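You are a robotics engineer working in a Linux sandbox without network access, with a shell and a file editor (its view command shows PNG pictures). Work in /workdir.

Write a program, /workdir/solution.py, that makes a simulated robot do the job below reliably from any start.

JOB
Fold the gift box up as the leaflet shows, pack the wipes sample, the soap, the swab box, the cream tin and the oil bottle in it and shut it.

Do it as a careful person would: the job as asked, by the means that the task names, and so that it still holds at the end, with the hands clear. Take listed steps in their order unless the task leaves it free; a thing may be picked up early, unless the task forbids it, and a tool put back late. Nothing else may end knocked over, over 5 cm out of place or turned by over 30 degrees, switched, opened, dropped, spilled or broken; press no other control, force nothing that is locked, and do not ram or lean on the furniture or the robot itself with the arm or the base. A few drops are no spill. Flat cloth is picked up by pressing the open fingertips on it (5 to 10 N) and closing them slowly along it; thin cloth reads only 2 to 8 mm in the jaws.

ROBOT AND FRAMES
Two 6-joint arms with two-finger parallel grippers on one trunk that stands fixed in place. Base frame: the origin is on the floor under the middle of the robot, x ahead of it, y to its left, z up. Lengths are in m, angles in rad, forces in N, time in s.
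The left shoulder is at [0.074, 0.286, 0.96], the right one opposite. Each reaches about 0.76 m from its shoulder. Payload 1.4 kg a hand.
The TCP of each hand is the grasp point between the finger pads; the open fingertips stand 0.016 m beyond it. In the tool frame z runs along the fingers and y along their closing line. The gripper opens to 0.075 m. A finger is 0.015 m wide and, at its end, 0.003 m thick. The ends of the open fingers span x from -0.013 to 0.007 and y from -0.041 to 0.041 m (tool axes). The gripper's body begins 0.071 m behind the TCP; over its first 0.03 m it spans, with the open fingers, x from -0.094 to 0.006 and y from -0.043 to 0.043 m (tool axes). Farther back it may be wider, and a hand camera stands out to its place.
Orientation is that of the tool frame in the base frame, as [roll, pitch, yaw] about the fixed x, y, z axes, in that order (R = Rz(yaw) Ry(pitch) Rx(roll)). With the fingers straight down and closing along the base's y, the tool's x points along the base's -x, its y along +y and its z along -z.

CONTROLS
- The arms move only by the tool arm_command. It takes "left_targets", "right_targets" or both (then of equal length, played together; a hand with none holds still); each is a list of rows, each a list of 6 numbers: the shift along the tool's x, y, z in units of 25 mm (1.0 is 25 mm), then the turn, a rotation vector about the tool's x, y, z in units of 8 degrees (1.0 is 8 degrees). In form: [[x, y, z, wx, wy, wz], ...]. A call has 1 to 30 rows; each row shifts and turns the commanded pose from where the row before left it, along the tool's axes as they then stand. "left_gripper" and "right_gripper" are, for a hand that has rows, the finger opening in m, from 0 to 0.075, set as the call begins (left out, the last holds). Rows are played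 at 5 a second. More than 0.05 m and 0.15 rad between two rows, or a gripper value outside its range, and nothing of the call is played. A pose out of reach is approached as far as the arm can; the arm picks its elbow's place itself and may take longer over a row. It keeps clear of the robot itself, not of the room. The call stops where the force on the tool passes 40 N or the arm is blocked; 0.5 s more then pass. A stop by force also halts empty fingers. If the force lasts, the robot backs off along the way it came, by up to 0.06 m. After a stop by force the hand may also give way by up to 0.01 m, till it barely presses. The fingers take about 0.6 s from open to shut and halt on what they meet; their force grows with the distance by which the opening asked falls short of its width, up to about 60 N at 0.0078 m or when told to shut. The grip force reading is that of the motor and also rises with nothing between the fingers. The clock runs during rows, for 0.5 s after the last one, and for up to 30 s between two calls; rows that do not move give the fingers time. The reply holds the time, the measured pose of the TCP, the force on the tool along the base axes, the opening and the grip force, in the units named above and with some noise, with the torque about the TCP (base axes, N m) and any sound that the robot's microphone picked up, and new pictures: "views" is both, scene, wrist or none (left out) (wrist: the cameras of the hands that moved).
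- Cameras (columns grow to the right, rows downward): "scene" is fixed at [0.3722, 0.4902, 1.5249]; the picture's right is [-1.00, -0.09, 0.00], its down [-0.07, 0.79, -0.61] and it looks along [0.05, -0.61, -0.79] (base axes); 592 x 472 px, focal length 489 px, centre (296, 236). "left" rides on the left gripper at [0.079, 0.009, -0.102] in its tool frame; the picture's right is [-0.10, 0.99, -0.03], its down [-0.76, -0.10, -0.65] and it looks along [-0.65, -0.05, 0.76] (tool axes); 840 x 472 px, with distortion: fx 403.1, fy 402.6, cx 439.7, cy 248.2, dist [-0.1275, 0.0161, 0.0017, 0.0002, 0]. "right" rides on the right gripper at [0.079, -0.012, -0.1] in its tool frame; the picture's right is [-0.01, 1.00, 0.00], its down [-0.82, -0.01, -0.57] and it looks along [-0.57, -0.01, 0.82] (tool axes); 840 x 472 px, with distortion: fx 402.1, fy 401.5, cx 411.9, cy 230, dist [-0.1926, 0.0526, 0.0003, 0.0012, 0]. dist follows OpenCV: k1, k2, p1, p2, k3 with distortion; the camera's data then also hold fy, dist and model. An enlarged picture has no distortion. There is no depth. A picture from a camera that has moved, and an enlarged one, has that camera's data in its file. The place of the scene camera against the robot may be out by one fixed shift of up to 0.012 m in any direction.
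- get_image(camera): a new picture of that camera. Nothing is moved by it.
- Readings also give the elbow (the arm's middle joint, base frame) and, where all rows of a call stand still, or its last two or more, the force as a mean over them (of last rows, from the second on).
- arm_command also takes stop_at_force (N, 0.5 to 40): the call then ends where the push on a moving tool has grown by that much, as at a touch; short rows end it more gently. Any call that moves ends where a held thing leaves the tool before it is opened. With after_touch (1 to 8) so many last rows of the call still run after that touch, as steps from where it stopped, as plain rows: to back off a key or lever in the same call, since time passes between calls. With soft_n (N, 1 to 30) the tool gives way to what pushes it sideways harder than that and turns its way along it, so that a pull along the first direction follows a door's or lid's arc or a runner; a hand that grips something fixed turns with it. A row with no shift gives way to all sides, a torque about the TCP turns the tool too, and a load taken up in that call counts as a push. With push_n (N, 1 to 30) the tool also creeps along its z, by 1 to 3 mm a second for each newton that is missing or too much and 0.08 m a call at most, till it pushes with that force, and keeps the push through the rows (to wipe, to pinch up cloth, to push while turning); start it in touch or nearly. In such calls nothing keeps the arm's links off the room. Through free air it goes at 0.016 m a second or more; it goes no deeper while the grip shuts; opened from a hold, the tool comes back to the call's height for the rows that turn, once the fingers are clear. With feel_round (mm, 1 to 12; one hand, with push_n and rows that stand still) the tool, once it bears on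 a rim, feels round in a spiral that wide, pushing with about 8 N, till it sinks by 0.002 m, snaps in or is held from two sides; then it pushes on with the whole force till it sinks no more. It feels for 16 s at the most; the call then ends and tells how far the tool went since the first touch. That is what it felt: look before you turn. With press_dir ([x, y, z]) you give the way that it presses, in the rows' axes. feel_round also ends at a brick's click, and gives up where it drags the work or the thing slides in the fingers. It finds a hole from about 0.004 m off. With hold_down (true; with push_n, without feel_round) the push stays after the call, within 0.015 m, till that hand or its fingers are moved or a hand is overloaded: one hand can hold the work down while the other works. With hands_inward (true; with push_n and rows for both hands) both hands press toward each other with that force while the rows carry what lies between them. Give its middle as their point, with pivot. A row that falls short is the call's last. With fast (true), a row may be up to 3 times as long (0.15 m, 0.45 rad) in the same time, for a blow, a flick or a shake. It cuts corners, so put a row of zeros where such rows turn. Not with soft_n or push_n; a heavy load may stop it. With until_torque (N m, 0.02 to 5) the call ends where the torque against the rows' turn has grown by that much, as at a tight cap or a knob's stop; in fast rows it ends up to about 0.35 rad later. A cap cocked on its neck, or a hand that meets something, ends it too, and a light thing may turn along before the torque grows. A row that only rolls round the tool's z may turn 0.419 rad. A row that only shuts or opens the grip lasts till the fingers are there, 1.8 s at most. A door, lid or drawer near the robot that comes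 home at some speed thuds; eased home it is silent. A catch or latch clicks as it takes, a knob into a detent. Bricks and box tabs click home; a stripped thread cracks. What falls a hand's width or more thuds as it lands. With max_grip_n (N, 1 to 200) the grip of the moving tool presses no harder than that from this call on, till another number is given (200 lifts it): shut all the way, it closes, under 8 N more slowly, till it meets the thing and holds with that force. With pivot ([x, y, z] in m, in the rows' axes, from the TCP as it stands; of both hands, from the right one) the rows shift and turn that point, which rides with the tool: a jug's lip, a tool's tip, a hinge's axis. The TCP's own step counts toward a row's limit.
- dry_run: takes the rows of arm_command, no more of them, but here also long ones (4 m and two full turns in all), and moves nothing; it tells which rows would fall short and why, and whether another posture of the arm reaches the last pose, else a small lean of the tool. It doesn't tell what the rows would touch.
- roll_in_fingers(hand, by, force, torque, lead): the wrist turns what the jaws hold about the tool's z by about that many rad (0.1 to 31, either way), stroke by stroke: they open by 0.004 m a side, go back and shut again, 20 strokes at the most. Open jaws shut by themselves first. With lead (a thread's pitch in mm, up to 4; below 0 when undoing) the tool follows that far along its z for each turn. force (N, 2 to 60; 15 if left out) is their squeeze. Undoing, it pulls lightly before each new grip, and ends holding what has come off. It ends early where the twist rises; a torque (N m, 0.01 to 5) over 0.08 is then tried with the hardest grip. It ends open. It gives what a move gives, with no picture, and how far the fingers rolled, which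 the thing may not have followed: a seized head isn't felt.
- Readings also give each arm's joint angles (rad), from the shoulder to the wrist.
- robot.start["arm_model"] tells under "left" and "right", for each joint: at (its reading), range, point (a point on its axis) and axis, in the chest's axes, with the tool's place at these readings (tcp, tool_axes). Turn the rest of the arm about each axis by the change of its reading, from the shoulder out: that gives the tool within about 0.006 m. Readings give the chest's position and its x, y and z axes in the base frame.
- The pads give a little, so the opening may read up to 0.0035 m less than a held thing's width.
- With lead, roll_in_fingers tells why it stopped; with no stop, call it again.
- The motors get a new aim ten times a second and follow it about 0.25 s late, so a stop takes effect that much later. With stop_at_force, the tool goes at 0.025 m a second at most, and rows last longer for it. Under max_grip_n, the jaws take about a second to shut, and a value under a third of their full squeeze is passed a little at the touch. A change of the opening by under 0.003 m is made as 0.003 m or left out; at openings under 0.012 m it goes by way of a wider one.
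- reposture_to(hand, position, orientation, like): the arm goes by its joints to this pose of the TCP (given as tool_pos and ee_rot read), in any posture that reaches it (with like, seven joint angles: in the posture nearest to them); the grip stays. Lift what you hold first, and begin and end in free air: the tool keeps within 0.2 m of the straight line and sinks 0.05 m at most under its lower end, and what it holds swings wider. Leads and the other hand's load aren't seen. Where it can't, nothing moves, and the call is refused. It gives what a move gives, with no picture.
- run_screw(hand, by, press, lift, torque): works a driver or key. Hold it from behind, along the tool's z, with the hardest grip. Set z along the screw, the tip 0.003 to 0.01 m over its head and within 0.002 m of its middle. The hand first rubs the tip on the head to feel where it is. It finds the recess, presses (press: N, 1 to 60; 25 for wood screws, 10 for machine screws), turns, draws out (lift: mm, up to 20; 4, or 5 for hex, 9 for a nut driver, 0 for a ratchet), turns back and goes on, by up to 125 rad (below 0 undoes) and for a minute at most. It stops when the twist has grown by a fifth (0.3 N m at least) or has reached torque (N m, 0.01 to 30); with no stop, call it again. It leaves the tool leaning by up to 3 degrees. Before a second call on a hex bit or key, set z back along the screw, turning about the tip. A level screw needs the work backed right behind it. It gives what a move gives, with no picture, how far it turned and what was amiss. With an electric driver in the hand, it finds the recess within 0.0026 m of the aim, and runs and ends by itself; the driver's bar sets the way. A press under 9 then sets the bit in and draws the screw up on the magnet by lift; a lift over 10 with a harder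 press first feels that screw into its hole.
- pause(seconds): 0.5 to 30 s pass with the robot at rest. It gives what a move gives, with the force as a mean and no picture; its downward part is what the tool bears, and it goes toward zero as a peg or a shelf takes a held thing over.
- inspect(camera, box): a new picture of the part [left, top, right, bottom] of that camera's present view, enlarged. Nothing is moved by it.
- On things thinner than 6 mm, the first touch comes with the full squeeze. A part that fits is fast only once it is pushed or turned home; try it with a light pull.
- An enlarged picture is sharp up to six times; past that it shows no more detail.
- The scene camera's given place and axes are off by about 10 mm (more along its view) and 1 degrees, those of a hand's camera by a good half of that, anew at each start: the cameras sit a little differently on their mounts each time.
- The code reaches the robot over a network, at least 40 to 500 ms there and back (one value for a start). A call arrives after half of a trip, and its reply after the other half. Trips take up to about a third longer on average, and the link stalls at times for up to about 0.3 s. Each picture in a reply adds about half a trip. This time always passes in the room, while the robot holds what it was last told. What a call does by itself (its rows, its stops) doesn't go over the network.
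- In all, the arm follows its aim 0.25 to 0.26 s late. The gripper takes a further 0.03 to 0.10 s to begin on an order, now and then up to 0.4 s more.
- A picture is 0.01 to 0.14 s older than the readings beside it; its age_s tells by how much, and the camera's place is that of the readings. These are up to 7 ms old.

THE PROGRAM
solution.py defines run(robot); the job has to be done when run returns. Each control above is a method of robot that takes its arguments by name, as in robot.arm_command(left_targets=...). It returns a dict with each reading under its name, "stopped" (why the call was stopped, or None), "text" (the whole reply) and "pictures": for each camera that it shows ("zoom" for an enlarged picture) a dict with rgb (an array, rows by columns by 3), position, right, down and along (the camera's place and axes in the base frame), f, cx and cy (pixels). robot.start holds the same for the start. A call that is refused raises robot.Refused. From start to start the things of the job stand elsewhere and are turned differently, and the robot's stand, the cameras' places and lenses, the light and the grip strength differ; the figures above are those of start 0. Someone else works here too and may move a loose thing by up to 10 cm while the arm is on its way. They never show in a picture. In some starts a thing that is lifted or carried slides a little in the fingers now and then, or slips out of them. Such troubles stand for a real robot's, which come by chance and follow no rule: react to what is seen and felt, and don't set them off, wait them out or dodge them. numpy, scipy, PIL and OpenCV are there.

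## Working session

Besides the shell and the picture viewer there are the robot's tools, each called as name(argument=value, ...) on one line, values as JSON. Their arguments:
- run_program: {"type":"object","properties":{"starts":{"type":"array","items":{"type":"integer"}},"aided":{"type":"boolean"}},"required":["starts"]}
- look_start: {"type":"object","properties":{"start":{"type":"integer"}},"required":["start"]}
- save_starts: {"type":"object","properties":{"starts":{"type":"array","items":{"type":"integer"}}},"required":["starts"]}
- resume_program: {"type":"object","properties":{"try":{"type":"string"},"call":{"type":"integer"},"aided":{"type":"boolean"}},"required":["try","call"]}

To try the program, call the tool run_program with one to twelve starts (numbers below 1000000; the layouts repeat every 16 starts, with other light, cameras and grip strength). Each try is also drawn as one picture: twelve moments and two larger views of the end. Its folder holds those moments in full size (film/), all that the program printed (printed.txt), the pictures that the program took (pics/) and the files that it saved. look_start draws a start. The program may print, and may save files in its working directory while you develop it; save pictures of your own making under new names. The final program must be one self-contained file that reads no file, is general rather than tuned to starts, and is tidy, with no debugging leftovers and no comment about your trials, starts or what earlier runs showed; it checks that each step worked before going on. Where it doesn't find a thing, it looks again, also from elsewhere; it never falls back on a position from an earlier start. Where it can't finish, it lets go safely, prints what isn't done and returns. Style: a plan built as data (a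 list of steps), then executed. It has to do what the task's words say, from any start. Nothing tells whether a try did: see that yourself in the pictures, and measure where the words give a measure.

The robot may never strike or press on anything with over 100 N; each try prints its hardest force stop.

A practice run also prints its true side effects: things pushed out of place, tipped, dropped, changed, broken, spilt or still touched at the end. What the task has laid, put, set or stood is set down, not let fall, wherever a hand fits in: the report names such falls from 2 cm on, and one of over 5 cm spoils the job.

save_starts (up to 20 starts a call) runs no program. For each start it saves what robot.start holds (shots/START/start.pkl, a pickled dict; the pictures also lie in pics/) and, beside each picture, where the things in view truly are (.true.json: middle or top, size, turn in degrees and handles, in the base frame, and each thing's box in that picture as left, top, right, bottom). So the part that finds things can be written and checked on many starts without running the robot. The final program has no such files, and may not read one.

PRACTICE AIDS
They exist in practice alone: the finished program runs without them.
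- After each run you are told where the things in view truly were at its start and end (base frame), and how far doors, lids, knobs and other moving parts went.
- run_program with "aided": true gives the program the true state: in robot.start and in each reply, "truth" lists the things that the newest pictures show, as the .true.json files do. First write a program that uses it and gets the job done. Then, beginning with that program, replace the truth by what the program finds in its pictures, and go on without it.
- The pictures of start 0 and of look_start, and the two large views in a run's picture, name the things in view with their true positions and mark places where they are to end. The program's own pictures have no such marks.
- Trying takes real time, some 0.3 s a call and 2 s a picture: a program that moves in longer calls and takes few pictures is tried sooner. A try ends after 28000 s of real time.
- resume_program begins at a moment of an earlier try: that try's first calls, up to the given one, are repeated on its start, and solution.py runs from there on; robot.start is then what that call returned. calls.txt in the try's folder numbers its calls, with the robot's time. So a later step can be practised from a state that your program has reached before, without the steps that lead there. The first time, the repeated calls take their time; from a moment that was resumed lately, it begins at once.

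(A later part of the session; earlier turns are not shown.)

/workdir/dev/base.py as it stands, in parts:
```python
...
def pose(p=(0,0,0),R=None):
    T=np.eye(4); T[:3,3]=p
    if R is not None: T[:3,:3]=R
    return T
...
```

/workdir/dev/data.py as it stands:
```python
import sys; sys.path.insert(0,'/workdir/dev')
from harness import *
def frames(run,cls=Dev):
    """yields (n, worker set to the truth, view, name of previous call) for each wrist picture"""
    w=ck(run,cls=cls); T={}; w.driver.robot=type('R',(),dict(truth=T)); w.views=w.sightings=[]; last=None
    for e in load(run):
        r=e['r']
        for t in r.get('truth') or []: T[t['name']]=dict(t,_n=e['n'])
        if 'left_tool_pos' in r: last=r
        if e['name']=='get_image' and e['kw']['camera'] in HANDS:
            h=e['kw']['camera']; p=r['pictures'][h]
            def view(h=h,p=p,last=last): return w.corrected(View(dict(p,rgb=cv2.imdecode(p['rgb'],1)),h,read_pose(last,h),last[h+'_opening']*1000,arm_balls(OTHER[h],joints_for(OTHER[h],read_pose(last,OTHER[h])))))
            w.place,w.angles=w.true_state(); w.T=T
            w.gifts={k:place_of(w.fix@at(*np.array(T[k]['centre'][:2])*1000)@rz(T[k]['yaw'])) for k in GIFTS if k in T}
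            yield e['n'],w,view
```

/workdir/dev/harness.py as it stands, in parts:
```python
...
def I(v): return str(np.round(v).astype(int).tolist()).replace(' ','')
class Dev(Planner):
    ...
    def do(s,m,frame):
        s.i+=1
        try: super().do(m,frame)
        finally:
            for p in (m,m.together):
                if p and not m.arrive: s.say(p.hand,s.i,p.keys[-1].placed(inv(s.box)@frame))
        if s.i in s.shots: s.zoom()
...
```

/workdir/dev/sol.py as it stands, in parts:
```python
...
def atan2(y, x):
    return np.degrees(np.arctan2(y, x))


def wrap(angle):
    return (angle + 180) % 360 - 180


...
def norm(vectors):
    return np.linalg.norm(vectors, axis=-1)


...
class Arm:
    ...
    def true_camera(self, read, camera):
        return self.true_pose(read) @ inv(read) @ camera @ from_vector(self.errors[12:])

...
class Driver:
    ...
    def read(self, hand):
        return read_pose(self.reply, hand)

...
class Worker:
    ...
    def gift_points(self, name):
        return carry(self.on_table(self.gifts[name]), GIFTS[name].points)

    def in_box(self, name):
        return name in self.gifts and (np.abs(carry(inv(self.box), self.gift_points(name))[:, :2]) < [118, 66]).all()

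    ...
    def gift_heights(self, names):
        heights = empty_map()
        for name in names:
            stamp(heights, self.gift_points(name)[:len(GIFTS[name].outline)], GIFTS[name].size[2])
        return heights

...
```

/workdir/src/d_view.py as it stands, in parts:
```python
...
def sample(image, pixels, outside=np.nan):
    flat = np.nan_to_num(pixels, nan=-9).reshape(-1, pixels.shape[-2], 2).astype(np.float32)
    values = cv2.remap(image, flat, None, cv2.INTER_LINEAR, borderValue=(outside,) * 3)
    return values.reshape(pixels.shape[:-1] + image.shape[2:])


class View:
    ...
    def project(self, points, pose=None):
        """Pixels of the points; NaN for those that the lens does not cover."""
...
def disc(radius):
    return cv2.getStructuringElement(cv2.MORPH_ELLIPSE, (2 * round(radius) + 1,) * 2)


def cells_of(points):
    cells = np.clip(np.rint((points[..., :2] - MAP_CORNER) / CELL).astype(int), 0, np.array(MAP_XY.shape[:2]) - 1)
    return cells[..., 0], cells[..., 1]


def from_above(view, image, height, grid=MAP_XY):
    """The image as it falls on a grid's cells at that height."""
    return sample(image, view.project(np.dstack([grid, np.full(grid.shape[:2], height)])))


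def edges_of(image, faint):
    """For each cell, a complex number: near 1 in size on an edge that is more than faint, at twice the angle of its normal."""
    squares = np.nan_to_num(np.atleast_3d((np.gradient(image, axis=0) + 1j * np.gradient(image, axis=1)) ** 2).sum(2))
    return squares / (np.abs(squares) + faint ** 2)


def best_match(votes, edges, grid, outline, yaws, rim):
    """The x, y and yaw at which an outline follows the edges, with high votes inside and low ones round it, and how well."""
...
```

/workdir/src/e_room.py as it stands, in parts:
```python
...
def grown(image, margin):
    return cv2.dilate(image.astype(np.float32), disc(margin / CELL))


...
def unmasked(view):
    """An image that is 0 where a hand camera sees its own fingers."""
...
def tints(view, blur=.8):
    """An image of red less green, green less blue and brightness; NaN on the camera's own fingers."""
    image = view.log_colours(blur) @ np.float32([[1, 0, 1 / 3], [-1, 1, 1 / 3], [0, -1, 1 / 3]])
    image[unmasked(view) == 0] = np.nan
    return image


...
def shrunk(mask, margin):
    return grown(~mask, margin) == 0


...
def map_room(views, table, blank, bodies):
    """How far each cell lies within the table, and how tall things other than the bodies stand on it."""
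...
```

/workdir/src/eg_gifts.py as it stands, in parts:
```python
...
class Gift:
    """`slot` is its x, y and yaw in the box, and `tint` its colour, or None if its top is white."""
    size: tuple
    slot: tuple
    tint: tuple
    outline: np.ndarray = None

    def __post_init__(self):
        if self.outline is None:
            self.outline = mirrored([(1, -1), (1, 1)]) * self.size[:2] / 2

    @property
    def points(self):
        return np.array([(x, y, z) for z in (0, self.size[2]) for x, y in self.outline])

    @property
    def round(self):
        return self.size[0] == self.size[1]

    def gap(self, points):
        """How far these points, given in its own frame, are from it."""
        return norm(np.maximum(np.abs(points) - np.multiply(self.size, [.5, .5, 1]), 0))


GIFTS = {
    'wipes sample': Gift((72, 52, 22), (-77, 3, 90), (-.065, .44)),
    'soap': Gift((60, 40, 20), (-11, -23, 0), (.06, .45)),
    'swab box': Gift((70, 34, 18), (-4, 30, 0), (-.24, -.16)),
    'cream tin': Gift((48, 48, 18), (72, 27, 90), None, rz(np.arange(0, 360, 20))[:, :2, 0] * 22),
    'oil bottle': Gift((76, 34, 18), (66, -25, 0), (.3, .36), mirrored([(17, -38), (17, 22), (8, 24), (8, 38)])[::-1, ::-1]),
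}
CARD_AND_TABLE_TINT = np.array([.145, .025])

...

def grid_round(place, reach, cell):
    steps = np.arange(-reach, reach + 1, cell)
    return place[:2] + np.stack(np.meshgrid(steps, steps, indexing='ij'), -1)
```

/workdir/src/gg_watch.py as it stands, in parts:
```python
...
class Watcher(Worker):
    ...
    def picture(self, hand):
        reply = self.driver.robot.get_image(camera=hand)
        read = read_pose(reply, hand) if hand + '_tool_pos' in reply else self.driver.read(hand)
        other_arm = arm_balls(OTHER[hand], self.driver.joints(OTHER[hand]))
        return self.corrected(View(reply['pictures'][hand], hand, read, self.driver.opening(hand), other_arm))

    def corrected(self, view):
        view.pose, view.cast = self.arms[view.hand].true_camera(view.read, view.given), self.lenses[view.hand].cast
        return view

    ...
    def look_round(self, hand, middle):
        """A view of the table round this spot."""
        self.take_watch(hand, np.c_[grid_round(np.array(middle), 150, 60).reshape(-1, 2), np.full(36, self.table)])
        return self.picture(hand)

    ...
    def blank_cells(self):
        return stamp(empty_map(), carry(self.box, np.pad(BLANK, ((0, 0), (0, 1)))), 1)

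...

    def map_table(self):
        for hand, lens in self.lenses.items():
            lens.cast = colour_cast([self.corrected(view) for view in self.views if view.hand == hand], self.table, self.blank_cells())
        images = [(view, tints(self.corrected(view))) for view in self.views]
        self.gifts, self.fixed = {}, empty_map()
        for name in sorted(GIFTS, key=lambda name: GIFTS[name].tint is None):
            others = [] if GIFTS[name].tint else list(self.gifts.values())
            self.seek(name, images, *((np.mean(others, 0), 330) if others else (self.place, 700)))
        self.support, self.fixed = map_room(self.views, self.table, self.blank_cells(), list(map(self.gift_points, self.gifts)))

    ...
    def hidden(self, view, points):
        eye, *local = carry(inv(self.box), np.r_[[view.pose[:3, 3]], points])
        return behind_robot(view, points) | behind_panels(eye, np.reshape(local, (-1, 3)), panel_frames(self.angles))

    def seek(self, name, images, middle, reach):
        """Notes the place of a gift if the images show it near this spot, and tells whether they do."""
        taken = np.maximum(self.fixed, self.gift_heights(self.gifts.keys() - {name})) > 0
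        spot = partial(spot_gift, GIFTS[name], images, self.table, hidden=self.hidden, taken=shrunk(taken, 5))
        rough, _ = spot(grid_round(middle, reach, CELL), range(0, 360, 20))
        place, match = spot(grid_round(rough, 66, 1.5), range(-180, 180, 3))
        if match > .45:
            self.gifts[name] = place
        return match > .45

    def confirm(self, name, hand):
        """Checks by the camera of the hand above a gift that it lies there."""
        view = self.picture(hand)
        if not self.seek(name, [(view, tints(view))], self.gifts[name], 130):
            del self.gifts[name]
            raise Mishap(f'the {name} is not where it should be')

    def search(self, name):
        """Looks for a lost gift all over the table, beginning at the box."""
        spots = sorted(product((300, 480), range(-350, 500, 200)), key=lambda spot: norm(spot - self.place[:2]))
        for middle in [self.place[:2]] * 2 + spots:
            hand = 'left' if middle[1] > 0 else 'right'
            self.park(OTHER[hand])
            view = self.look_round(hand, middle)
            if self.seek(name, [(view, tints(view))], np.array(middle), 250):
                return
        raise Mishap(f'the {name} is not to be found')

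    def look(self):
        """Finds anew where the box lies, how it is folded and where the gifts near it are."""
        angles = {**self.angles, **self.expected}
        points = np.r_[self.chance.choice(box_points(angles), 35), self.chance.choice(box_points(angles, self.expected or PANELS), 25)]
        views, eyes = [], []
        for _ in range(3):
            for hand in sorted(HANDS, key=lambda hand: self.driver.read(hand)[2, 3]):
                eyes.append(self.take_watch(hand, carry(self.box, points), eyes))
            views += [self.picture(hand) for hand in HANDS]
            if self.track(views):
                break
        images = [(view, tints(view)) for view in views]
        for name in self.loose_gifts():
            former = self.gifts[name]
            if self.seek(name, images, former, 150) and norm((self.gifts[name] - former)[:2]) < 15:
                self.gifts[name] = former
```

```bash
cd /workdir; python - <<'P'
s=open('src/eg_gifts.py').read()
a=s.index('CARD_AND_TABLE_TINT'); b=s.index('def grid_round')
s=s[:a]+'''TABLE_TINT = np.float32([.05, .1, 0])


def gift_votes(gift, seen, cell):
    """For the tints on a grid: up to 1 where they look like the gift, down to -1 where they do not."""
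    tint, light = np.nan_to_num(seen[..., :2]), np.nan_to_num(seen[..., 2], nan=9)
    surroundings = cv2.morphologyEx(light, cv2.MORPH_OPEN, np.ones((int(30 / cell) * 2 + 1,) * 2))
    votes = white = np.clip(np.minimum((.11 - norm(tint)) / .04, (light - surroundings - .14) / .08), -1, 1)
    if gift.tint:
        along, across = np.moveaxis(tint @ rz(atan2(*gift.tint[::-1]))[:2, :2], -1, 0)
        votes = np.clip(np.minimum((along / norm(gift.tint) - .5) / .2, 1.1) - (across / .1) ** 2, -1, 1)
        votes = np.where(cv2.dilate(np.uint8(votes > .5), disc(16 / cell)), np.maximum(votes, white), votes)
    votes = cv2.morphologyEx(np.where(light < 9, votes, -1), cv2.MORPH_CLOSE, disc(5 / cell))
    return np.where(light < 9, votes, np.nan)


def spot_gift(gift, images, table, grid, yaws, hidden, taken):
    """The place on the grid where the (view, tints) best show the gift, and how well they do."""
    points, cell = np.dstack([grid, np.full(grid.shape[:2], table + 12)]), grid[1, 0, 0] - grid[0, 0, 0]
    votes, edges, weights = 0, 0, .03
    for view, image in images:
        foot, top = (from_above(view, image, table + z, grid) for z in (4, gift.brim))
        vote = np.min([gift_votes(gift, seen, cell) for seen in ([foot, top] if gift.tint else [top])], 0)
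        shown = ~np.isnan(vote)
        shown[shown] = ~hidden(view, points[shown])
        distance = norm(points - view.pose[:3, 3])
        weight = shown * ((view.pose[2, 3] - table) / distance) ** 3 * np.minimum(view.focal[0] / distance, 1.5)
        votes, edges, weights = votes + np.nan_to_num(vote) * weight, edges + edges_of(top, .045) * weight, weights + weight
    free = ~taken[cells_of(grid)]
    return best_match(np.where(free, votes / weights, -1), free * edges / weights, grid, gift.outline, [0] if gift.round else yaws, 8)


'''+s[b:]
s=s.replace('''and `tint` its colour, or None if its top is white."""
    size: tuple
''','''`brim` the height of its outline, `tint` its colour or None for white."""
    size: tuple
    brim: float
''')
s=s.replace("(72, 52, 22),","(72, 52, 22), 14,").replace("(60, 40, 20),","(60, 40, 20), 19,").replace("(70, 34, 18),","(70, 34, 18), 17,").replace("(48, 48, 18),","(48, 48, 18), 18,").replace("(76, 34, 18),","(76, 34, 18), 14,")
s=s.replace("(-.065, .44)","(-.05, .39)").replace("(.06, .45)","(.055, .38)").replace("(-.24, -.16)","(-.2, -.15)").replace("(.3, .36)","(.29, .34)")
open('src/eg_gifts.py','w').write(s)
s=open('src/gg_watch.py').read()
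s=s.replace("view.pose, view.cast = self.arms[view.hand].true_camera(view.read, view.given), self.lenses[view.hand].cast","view.pose = self.arms[view.hand].true_camera(view.read, view.given)")
a=s.index('        for hand, lens in self.lenses.items():'); b=s.index('        self.gifts, self.fixed = {}')
s=s[:a]+'''        self.support, _ = map_room(list(map(self.corrected, self.views)), self.table, self.blank_cells(), [])
        images = list(map(self.tinted, self.views))
'''+s[b:]
s=s.replace('''    def map_table(self):''','''    def tinted(self, view):
        """The view with its tints, freed of the camera's cast by the colour of the table."""
        points = np.c_[MAP_XY[self.support > 15], np.full((self.support > 15).sum(), self.table)][::7]
        image = tints(view)
        bare = sample(image, view.project(points))[~self.hidden(view, points)]
        return view, image - np.nan_to_num(np.nanmedian(np.r_[bare, [TABLE_TINT]], 0)) + TABLE_TINT

    def map_table(self):''')
s=s.replace('''        view = self.picture(hand)
        if not self.seek(name, [(view, tints(view))],''','''        if not self.seek(name, [self.tinted(self.picture(hand))],''')
s=s.replace('''            view = self.look_round(hand, middle)
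            if self.seek(name, [(view, tints(view))],''','''            if self.seek(name, [self.tinted(self.look_round(hand, middle))],''')
s=s.replace("images = [(view, tints(view)) for view in views]","images = list(map(self.tinted, views))")
s=s.replace("taken=shrunk(taken, 5))","taken=shrunk(taken, 5) | (self.support < -30))")
open('src/gg_watch.py','w').write(s)
P
dev/build; cat > dev/gifteval.py <<'P'
import sys; sys.path.insert(0,'/workdir/dev')
from data import *
import multiprocessing as mp
def one(run):
    cv2.setNumThreads(1); out=[]; rng=np.random.default_rng(0)
    for n,w,view in frames(run):
        if w.T['gift box']['tilt'] or w.T['gift box']['centre'][2]<.5: continue
        v=view(); im=None
        for k,p in w.gifts.items():
            pts=w.gift_points(k); c=pts.mean(0); d=norm(v.pose[:3,3]-c)
            if w.T[k]['_n']!=n or d>400 or sample(unmasked(v),v.project(pts),0).mean()<.6 or w.hidden(v,pts).mean()>.3 or (d>230 and rng.random()>.3): continue
            im=im or [w.tinted(v)]; taken=np.maximum(w.fixed,w.gift_heights(w.gifts.keys()-{k}))>0; own=grown(w.gift_heights([k]),12)>0; res=[]
            for tk in (shrunk(taken,5)&~own,shrunk(taken,5)|own):
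                spot=partial(spot_gift,GIFTS[k],im,w.table,hidden=w.hidden,taken=tk|(w.support<-30))
                r,_=spot(grid_round(p,150,CELL),range(0,360,20)); res.append(spot(grid_round(r,66,1.5),range(-180,180,6)))
            e=res[0][0]-p; out.append((k,run,n,d,w.in_box(k),norm(e[:2]),0 if GIFTS[k].round else abs(wrap(2*e[2])/2),res[0][1],res[1][1]))
    return out
with mp.Pool(2) as p: R=sum(p.map(one,sys.argv[1:],1),[])
pickle.dump(R,open('/tmp/ge.pkl','wb')); np.set_printoptions(precision=2)
for k in GIFTS:
    for tag,f in (('near',lambda r:r[3]<=230 and not r[4]),('far',lambda r:r[3]>230 and not r[4]),('box',lambda r:r[4])):
        A=np.array([r[5:] for r in R if r[0]==k and f(r)])
        if len(A): print(k[:4],tag,len(A),'pos',I(np.percentile(A[:,0],[50,90,100])),'yaw',I(np.percentile(A[:,1],[50,90,100])),'true',np.percentile(A[:,2],[0,10,50]),'false',np.percentile(A[:,3],[50,90,100]))
P
export OMP_NUM_THREADS=1; time python dev/gifteval.py 069_start11 071_start{1,2,4,7,9,10,14}
```

```text
wipe near 14 pos [4,10,60] yaw [2,3,6] true [0.23 0.33 0.46] false [0.16 0.2  0.25]
wipe far 17 pos [5,8,20] yaw [4,78,86] true [0.22 0.3  0.41] false [0.16 0.24 0.31]
wipe box 16 pos [4,5,70] yaw [1,4,87] true [0.28 0.31 0.6 ] false [0.22 0.27 0.28]
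soap near 14 pos [4,10,104] yaw [2,4,64] true [0.14 0.37 0.52] false [0.16 0.2  0.24]
soap far 16 pos [2,4,14] yaw [1,2,4] true [0.29 0.36 0.53] false [0.17 0.26 0.3 ]
soap box 21 pos [2,8,10] yaw [1,2,3] true [0.46 0.58 0.7 ] false [0.16 0.3  0.34]
swab near 22 pos [2,5,7] yaw [2,3,3] true [0.33 0.51 0.6 ] false [0.15 0.18 0.22]
swab far 23 pos [2,6,8] yaw [3,3,3] true [0.32 0.44 0.52] false [0.15 0.25 0.29]
swab box 18 pos [2,10,119] yaw [1,3,89] true [0.29 0.39 0.67] false [0.19 0.28 0.29]
crea near 18 pos [3,5,7] yaw [0,0,0] true [0.35 0.48 0.59] false [0.19 0.29 0.33]
crea far 25 pos [4,6,55] yaw [0,0,0] true [0.31 0.46 0.62] false [0.15 0.27 0.39]
crea box 12 pos [2,5,5] yaw [0,0,0] true [0.46 0.54 0.76] false [0.15 0.21 0.24]
oil  near 22 pos [3,14,107] yaw [1,5,69] true [0.1  0.26 0.57] false [0.14 0.2  0.23]
oil  far 27 pos [4,109,141] yaw [3,60,87] true [0.15 0.17 0.51] false [0.15 0.21 0.25]
oil  box 4 pos [35,81,88] yaw [1,4,5] true [0.21 0.22 0.43] false [0.21 0.23 0.24]
real	1m4.160s
user	1m54.866s
sys	0m0.320s
```

```bash
cd /workdir && wc -l src/*.py dev/*.py && ls runs | tail -30
```

```text
   108 src/a_geom.py
   188 src/b_arm.py
   118 src/c_box.py
   175 src/d_view.py
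   180 src/e_room.py
    70 src/eg_gifts.py
   371 src/f_ops.py
   148 src/g_job.py
   170 src/gg_watch.py
   311 src/h_plan.py
   128 src/i_steps.py
    19 dev/a14.py
    21 dev/a14b.py
    19 dev/a14c.py
    23 dev/a14d.py
   110 dev/base.py
    29 dev/box.py
     8 dev/calls.py
    15 dev/data.py
    15 dev/feas.py
    37 dev/fit.py
     4 dev/full.py
    23 dev/gifteval.py
   128 dev/harness.py
    39 dev/mock.py
   130 dev/ops.py
    22 dev/showmap.py
  1987 dev/sol.py
    19 dev/top.py
    69 dev/work.py
    11 dev/zooms.py
  4695 total
058_start11
059_start11
060_start11
061_start11
062_start11
063_start11
064_start11
065_start11
066_start11
067_start0
067_start1
067_start2
067_start3
067_start4
067_start5
067_start6
067_start7
068_start3
069_start0
069_start11
069_start8
070_start0
071_start1
071_start10
071_start13
071_start14
071_start2
071_start4
071_start7
071_start9
```

```bash
cd /workdir && cat src/a_geom.py src/b_arm.py
```

```text
"""Folds the gift box, packs the five gifts into it and shuts it.

Lengths are in mm, angles in degrees, forces in N and moments in N mm. Poses are 4 x 4 matrices;
most functions also take stacks of them.
"""
import re
from contextlib import suppress
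from dataclasses import dataclass, replace
from functools import partial
from itertools import groupby, product

import cv2
import numpy as np
from scipy.optimize import least_squares
from scipy.sparse import csr_matrix
from scipy.sparse.csgraph import dijkstra
from scipy.spatial.transform import Rotation

HANDS = ('left', 'right')
SPINS, ALL_SPINS = (0, 180), (0, 90, 180, 270)
OTHER = {'left': 'right', 'right': 'left'}


class Mishap(Exception):
    """A step went wrong, and may be tried again."""


# ---------------------------------------------------------------- poses

def at(x=0., y=0., z=0.):
    pose = np.tile(np.eye(4), np.broadcast(x, y, z).shape + (1, 1))
    pose[..., 0, 3], pose[..., 1, 3], pose[..., 2, 3] = x, y, z
    return pose


def cos(angle):
    return np.cos(np.radians(angle))


def sin(angle):
    return np.sin(np.radians(angle))


def atan2(y, x):
    return np.degrees(np.arctan2(y, x))


def wrap(angle):
    return (angle + 180) % 360 - 180


def turn(axis, angle):
    i, j = (axis + 1) % 3, (axis + 2) % 3
    pose = np.tile(np.eye(4), np.shape(angle) + (1, 1))
    pose[..., i, i] = pose[..., j, j] = cos(angle)
    pose[..., j, i] = sin(angle)
    pose[..., i, j] = -pose[..., j, i]
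    return pose


def rx(angle):
    return turn(0, angle)


def ry(angle):
    return turn(1, angle)


def rz(angle):
    return turn(2, angle)


def inv(pose):
    return np.linalg.inv(pose)


def norm(vectors):
    return np.linalg.norm(vectors, axis=-1)


def carry(pose, points):
    """The points (n x 3) as the pose places them."""
    return np.asarray(points, float) @ np.swapaxes(pose[..., :3, :3], -1, -2) + pose[..., None, :3, 3]


def from_vector(vector):
    """The pose given by a shift and a rotation vector."""
    pose = at(*vector[:3])
    pose[:3, :3] = cv2.Rodrigues(np.radians(vector[3:]))[0]
    return pose


def to_vector(pose):
    return np.concatenate([pose[..., :3, 3], Rotation.from_matrix(pose[..., :3, :3]).as_rotvec(degrees=True)], -1)


def place_of(pose):
    """The x, y and yaw of a pose on the table."""
    return np.r_[pose[:2, 3], atan2(pose[1, 0], pose[0, 0])]


def blend(start, end, share):
    return start @ from_vector(to_vector(inv(start) @ end) * share)


def in_batches(function, stack):
    """The function's values for a tall stack, worked out in little memory."""
    return np.concatenate([function(stack[first:first + 500]) for first in range(0, len(stack), 500)] + [[]])
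# ---------------------------------------------------------------- arms
# The hand's frame has its origin between the fingertips, z up the fingers, x along their closing
# line and y toward the camera.

TOOL_TO_HAND = at(z=16) @ rx(180) @ rz(-90)
WRIST_TO_HAND = at(166.3, 0, -44) @ ry(90) @ TOOL_TO_HAND
LINKS = [(at(), 2), (at(20), 1), (at(z=264), 1), (at(245, 0, 60), 1), (at(74), 2), (at(), 0)]
SHOULDER = {'left': at(60, 300, 960), 'right': at(60, -300, 960)}
JOINT_RANGE = np.array([[-148, -88, -68, -88, -88, -118], [148, 118, 85, 88, 88, 118]])
JOINT_STIFFNESS = np.radians([70e3, 70e3, 65e3, 12e3, 10.5e3, 10e3])
HAND_BALLS = np.array([[0, 0, 6], [0, -20, 41], [0, -44, 81], [0, -44, 116], [0, -44, 156], [0, 85, 124], [0, 40, 124]])
WRIST_BALLS = np.array([[74, 0, 0], [100, 0, -45], [70, 0, 50], [45, 0, 5]])
BALL_RADII = np.array([14, 27, 50, 47, 35, 20, 15] + [40, 30, 48, 54] + [55, 49, 44, 44] + [45, 45, 45, 55])
OF_HAND, OF_FOREARM, OF_UPPER_ARM = slice(0, 10), slice(9, 15), slice(15, 19)
TRUNK = np.array([160, 440, 852])


def arm_frames(hand, joints):
    """The frame after each joint, then that of the hand."""
    frames = [SHOULDER[hand]]
    for i, (link, axis) in enumerate(LINKS):
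        frames.append(frames[-1] @ link @ turn(axis, joints[..., i]))
    return frames[1:] + [frames[-1] @ WRIST_TO_HAND]


def hand_pose(hand, joints):
    return arm_frames(hand, joints)[-1]


def joints_for(hand, pose):
    """Inverse kinematics. For a pose out of reach the elbow is given past its stretched angle."""
    wrist = inv(SHOULDER[hand]) @ pose @ inv(WRIST_TO_HAND)
    swing = atan2(wrist[..., 1, 3], wrist[..., 0, 3])
    wrist = rz(-swing) @ wrist
    pitch = wrap(atan2(-wrist[..., 2, 0], wrist[..., 0, 0]) - 90) + 90
    yaw = np.degrees(np.arcsin(np.clip(wrist[..., 1, 0], -1, 1)))
    roll = atan2(-wrist[..., 1, 2], wrist[..., 1, 1])
    out, up = wrist[..., 0, 3] - 20 - 74 * cos(pitch), wrist[..., 2, 3] + 74 * sin(pitch)
    forearm = np.hypot(245, 60)
    stretch = (out ** 2 + up ** 2 - 264 ** 2 - forearm ** 2) / (2 * 264 * forearm)
    bend = np.degrees(np.arccos(np.clip(stretch, -1, 1))) - 100 * np.maximum(stretch - 1, 0)
    shoulder = atan2(out, up) - atan2(forearm * sin(bend), 264 + forearm * cos(bend))
    elbow = bend - atan2(245, 60)
    return np.stack([swing, shoulder, elbow, pitch - shoulder - elbow, yaw, roll], -1)


def joint_room(joints):
    """Degrees left to the nearest joint stop, or to a nearly stretched elbow."""
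    to_stop = np.minimum(joints - JOINT_RANGE[0], JOINT_RANGE[1] - joints).min(-1)
    return np.minimum(to_stop, (joints[..., 2] + 62) / 2)


def strained(hand, joints, force, moment):
    """The aims at which the soft joints, standing at these angles, exert this load at the fingertips."""
    frames = arm_frames(hand, joints)
    torques = [(frame[..., :3, axis] * (moment + np.cross(frames[-1][..., :3, 3] - frame[..., :3, 3], force))).sum(-1)
               for frame, (_, axis) in zip(frames, LINKS)]
    return joints + np.stack(torques, -1) / JOINT_STIFFNESS


def arm_balls(hand, joints):
    """Middles of the balls that enclose the hand, the forearm and the upper arm."""
    frames = arm_frames(hand, joints)
    forearm = carry(frames[2], [[245 * share, 0, 60 * min(1, 4 * share)] for share in (1, .75, .5, .25)])
    upper_arm = carry(frames[1], [[0, 0, z] for z in (264, 176, 88, 0)])
    return np.concatenate([carry(frames[-1], HAND_BALLS), carry(frames[3], WRIST_BALLS), forearm, upper_arm], -2)


def arms_apart(balls, others, own=slice(None), theirs=slice(None)):
    gaps = norm(balls[..., own, None, :] - others[..., None, theirs, :]) - BALL_RADII[own, None] - BALL_RADII[theirs]
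    return gaps.min((-1, -2))


def trunk_room(balls):
    """The least gap between the hand and the trunk, the mast behind the shoulders or its own arm."""
    hand = balls[..., OF_HAND, :]
    beyond = np.stack([hand[..., 0], np.abs(hand[..., 1]), hand[..., 2]], -1) - TRUNK
    to_trunk = norm(np.maximum(beyond, 0)) + np.minimum(beyond.max(-1), 0)
    gaps = np.minimum(to_trunk, hand[..., 0] - 10) - BALL_RADII[OF_HAND]
    return np.minimum(gaps.min(-1), arms_apart(balls, balls, OF_HAND, OF_UPPER_ARM))


class Arm:
    """Tells how an arm truly stands for a reading, and what to command for a true pose."""

    ERROR_SPREAD = np.array([1, 1, 1, 3, 3, 1] + [6, 6, 6, .4, .4, .4] + [5, 5, 5, .7, .7, .7])

    def __init__(self, hand):
        self.hand = hand
        self.errors = np.zeros(18)

    def mount(self):
        return SHOULDER[self.hand] @ from_vector(self.errors[6:12]) @ inv(SHOULDER[self.hand])

    def true_pose(self, read):
        return self.mount() @ hand_pose(self.hand, joints_for(self.hand, read) + self.errors[:6])

    def true_camera(self, read, camera):
        return self.true_pose(read) @ inv(read) @ camera @ from_vector(self.errors[12:])

    def joints(self, pose):
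        return joints_for(self.hand, inv(self.mount()) @ pose) - self.errors[:6]

    def command(self, pose, force, moment):
        """The pose to command so that the soft arm comes to this pose, exerting this load."""
        joints = strained(self.hand, self.joints(pose), force, moment)
        return hand_pose(self.hand, np.clip(joints, *(JOINT_RANGE * .995)))


def read_pose(reply, hand):
    tool = at(*np.multiply(reply[hand + '_tool_pos'], 1000))
    tool[:3, :3] = Rotation.from_euler('xyz', reply[hand + '_ee_rot']).as_matrix()
    return tool @ TOOL_TO_HAND


def grip_of(hand, opening, squeeze=200):
    return {} if opening is None else {hand + '_gripper': min(opening, 75) / 1000, 'max_grip_n': squeeze}


class Driver:
    """Sends paths to the robot and keeps track of what it was last told."""

    def __init__(self, robot):
        self.robot = robot
        self.reply = robot.start
        self.commanded = {hand: self.read(hand) for hand in HANDS}
        self.adrift = set()
        self.clicks = 0

    def read(self, hand):
        return read_pose(self.reply, hand)

    def opening(self, hand):
        return self.reply[hand + '_opening'] * 1000

    def joints(self, hand):
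        return joints_for(hand, self.commanded[hand])

    def rows_through(self, hand, poses, stride=40, swing=8):
        """The path through the poses, cut into rows of at most that shift and turn."""
        rows, last = [], self.commanded[hand]
        for pose in poses:
            step = to_vector(inv(last) @ pose)
            count = int(max(norm(step[:3]) / stride, norm(step[3:]) / swing)) + 1
            rows += [blend(last, pose, (i + 1) / count) for i in range(count)]
            last = pose
        return rows

    def play(self, paths, loosely=False, **grip):
        """Plays the rows of one hand or of both. `loosely`, what the fingers hold may slip out of them."""
        count = max(map(len, paths.values()))
        paths = {hand: [rows[i * len(rows) // count] for i in range(count)] for hand, rows in paths.items()}
        targets = {}
        for hand, rows in paths.items():
            tools = np.array([self.commanded[hand], *rows[:30]]) @ inv(TOOL_TO_HAND)
            targets[hand + '_targets'] = (to_vector(inv(tools[:-1]) @ tools[1:]) / [25, 25, 25, 8, 8, 8]).tolist()
        try:
            self.reply = self.robot.arm_command(**targets, **grip)
        except self.robot.Refused as refusal:
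            raise Mishap(f'a move was refused ({refusal})') from None
        self.clicks += str(self.reply.get('heard')).count('click')
        self.commanded.update({hand: rows[:30][-1] for hand, rows in paths.items()})
        why = self.reply['stopped'] or ''.join(key for key in self.reply if 'out of reach' in key)
        if why:
            meant = dict(self.commanded)
            for hand in HANDS if self.reply['stopped'] else paths:
                self.commanded[hand] = self.read(hand)
                self.adrift.add(hand)
            slip = re.search(r'row (\d+).*left the tool', why)
            if not (slip and loosely):
                raise Mishap(f'a move ended early ({why})')
            left = {hand: paths.get(hand, [])[max(int(slip[1]), 1) - 1:] or [meant[hand]] for hand in HANDS}
            self.play({hand: self.rows_through(hand, rows, 20) for hand, rows in left.items()}, loosely, **grip)
        elif count > 30:
            self.play({hand: rows[30:] for hand, rows in paths.items()}, loosely)

    def anchor(self, hand):
        """After a stop the commanded pose is known only roughly; in free air this makes it exact again."""
        if hand in self.adrift:
            tool = self.commanded[hand] @ inv(TOOL_TO_HAND)
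            with suppress(self.robot.Refused):
                self.reply = self.robot.reposture_to(
                    hand=hand, position=(tool[:3, 3] / 1000).tolist(), like=self.reply[hand + '_joint angles'],
                    orientation=Rotation.from_matrix(tool[:3, :3]).as_euler('xyz').tolist())
                self.adrift.remove(hand)

    def wait(self, seconds):
        self.reply = self.robot.pause(seconds=seconds)
```

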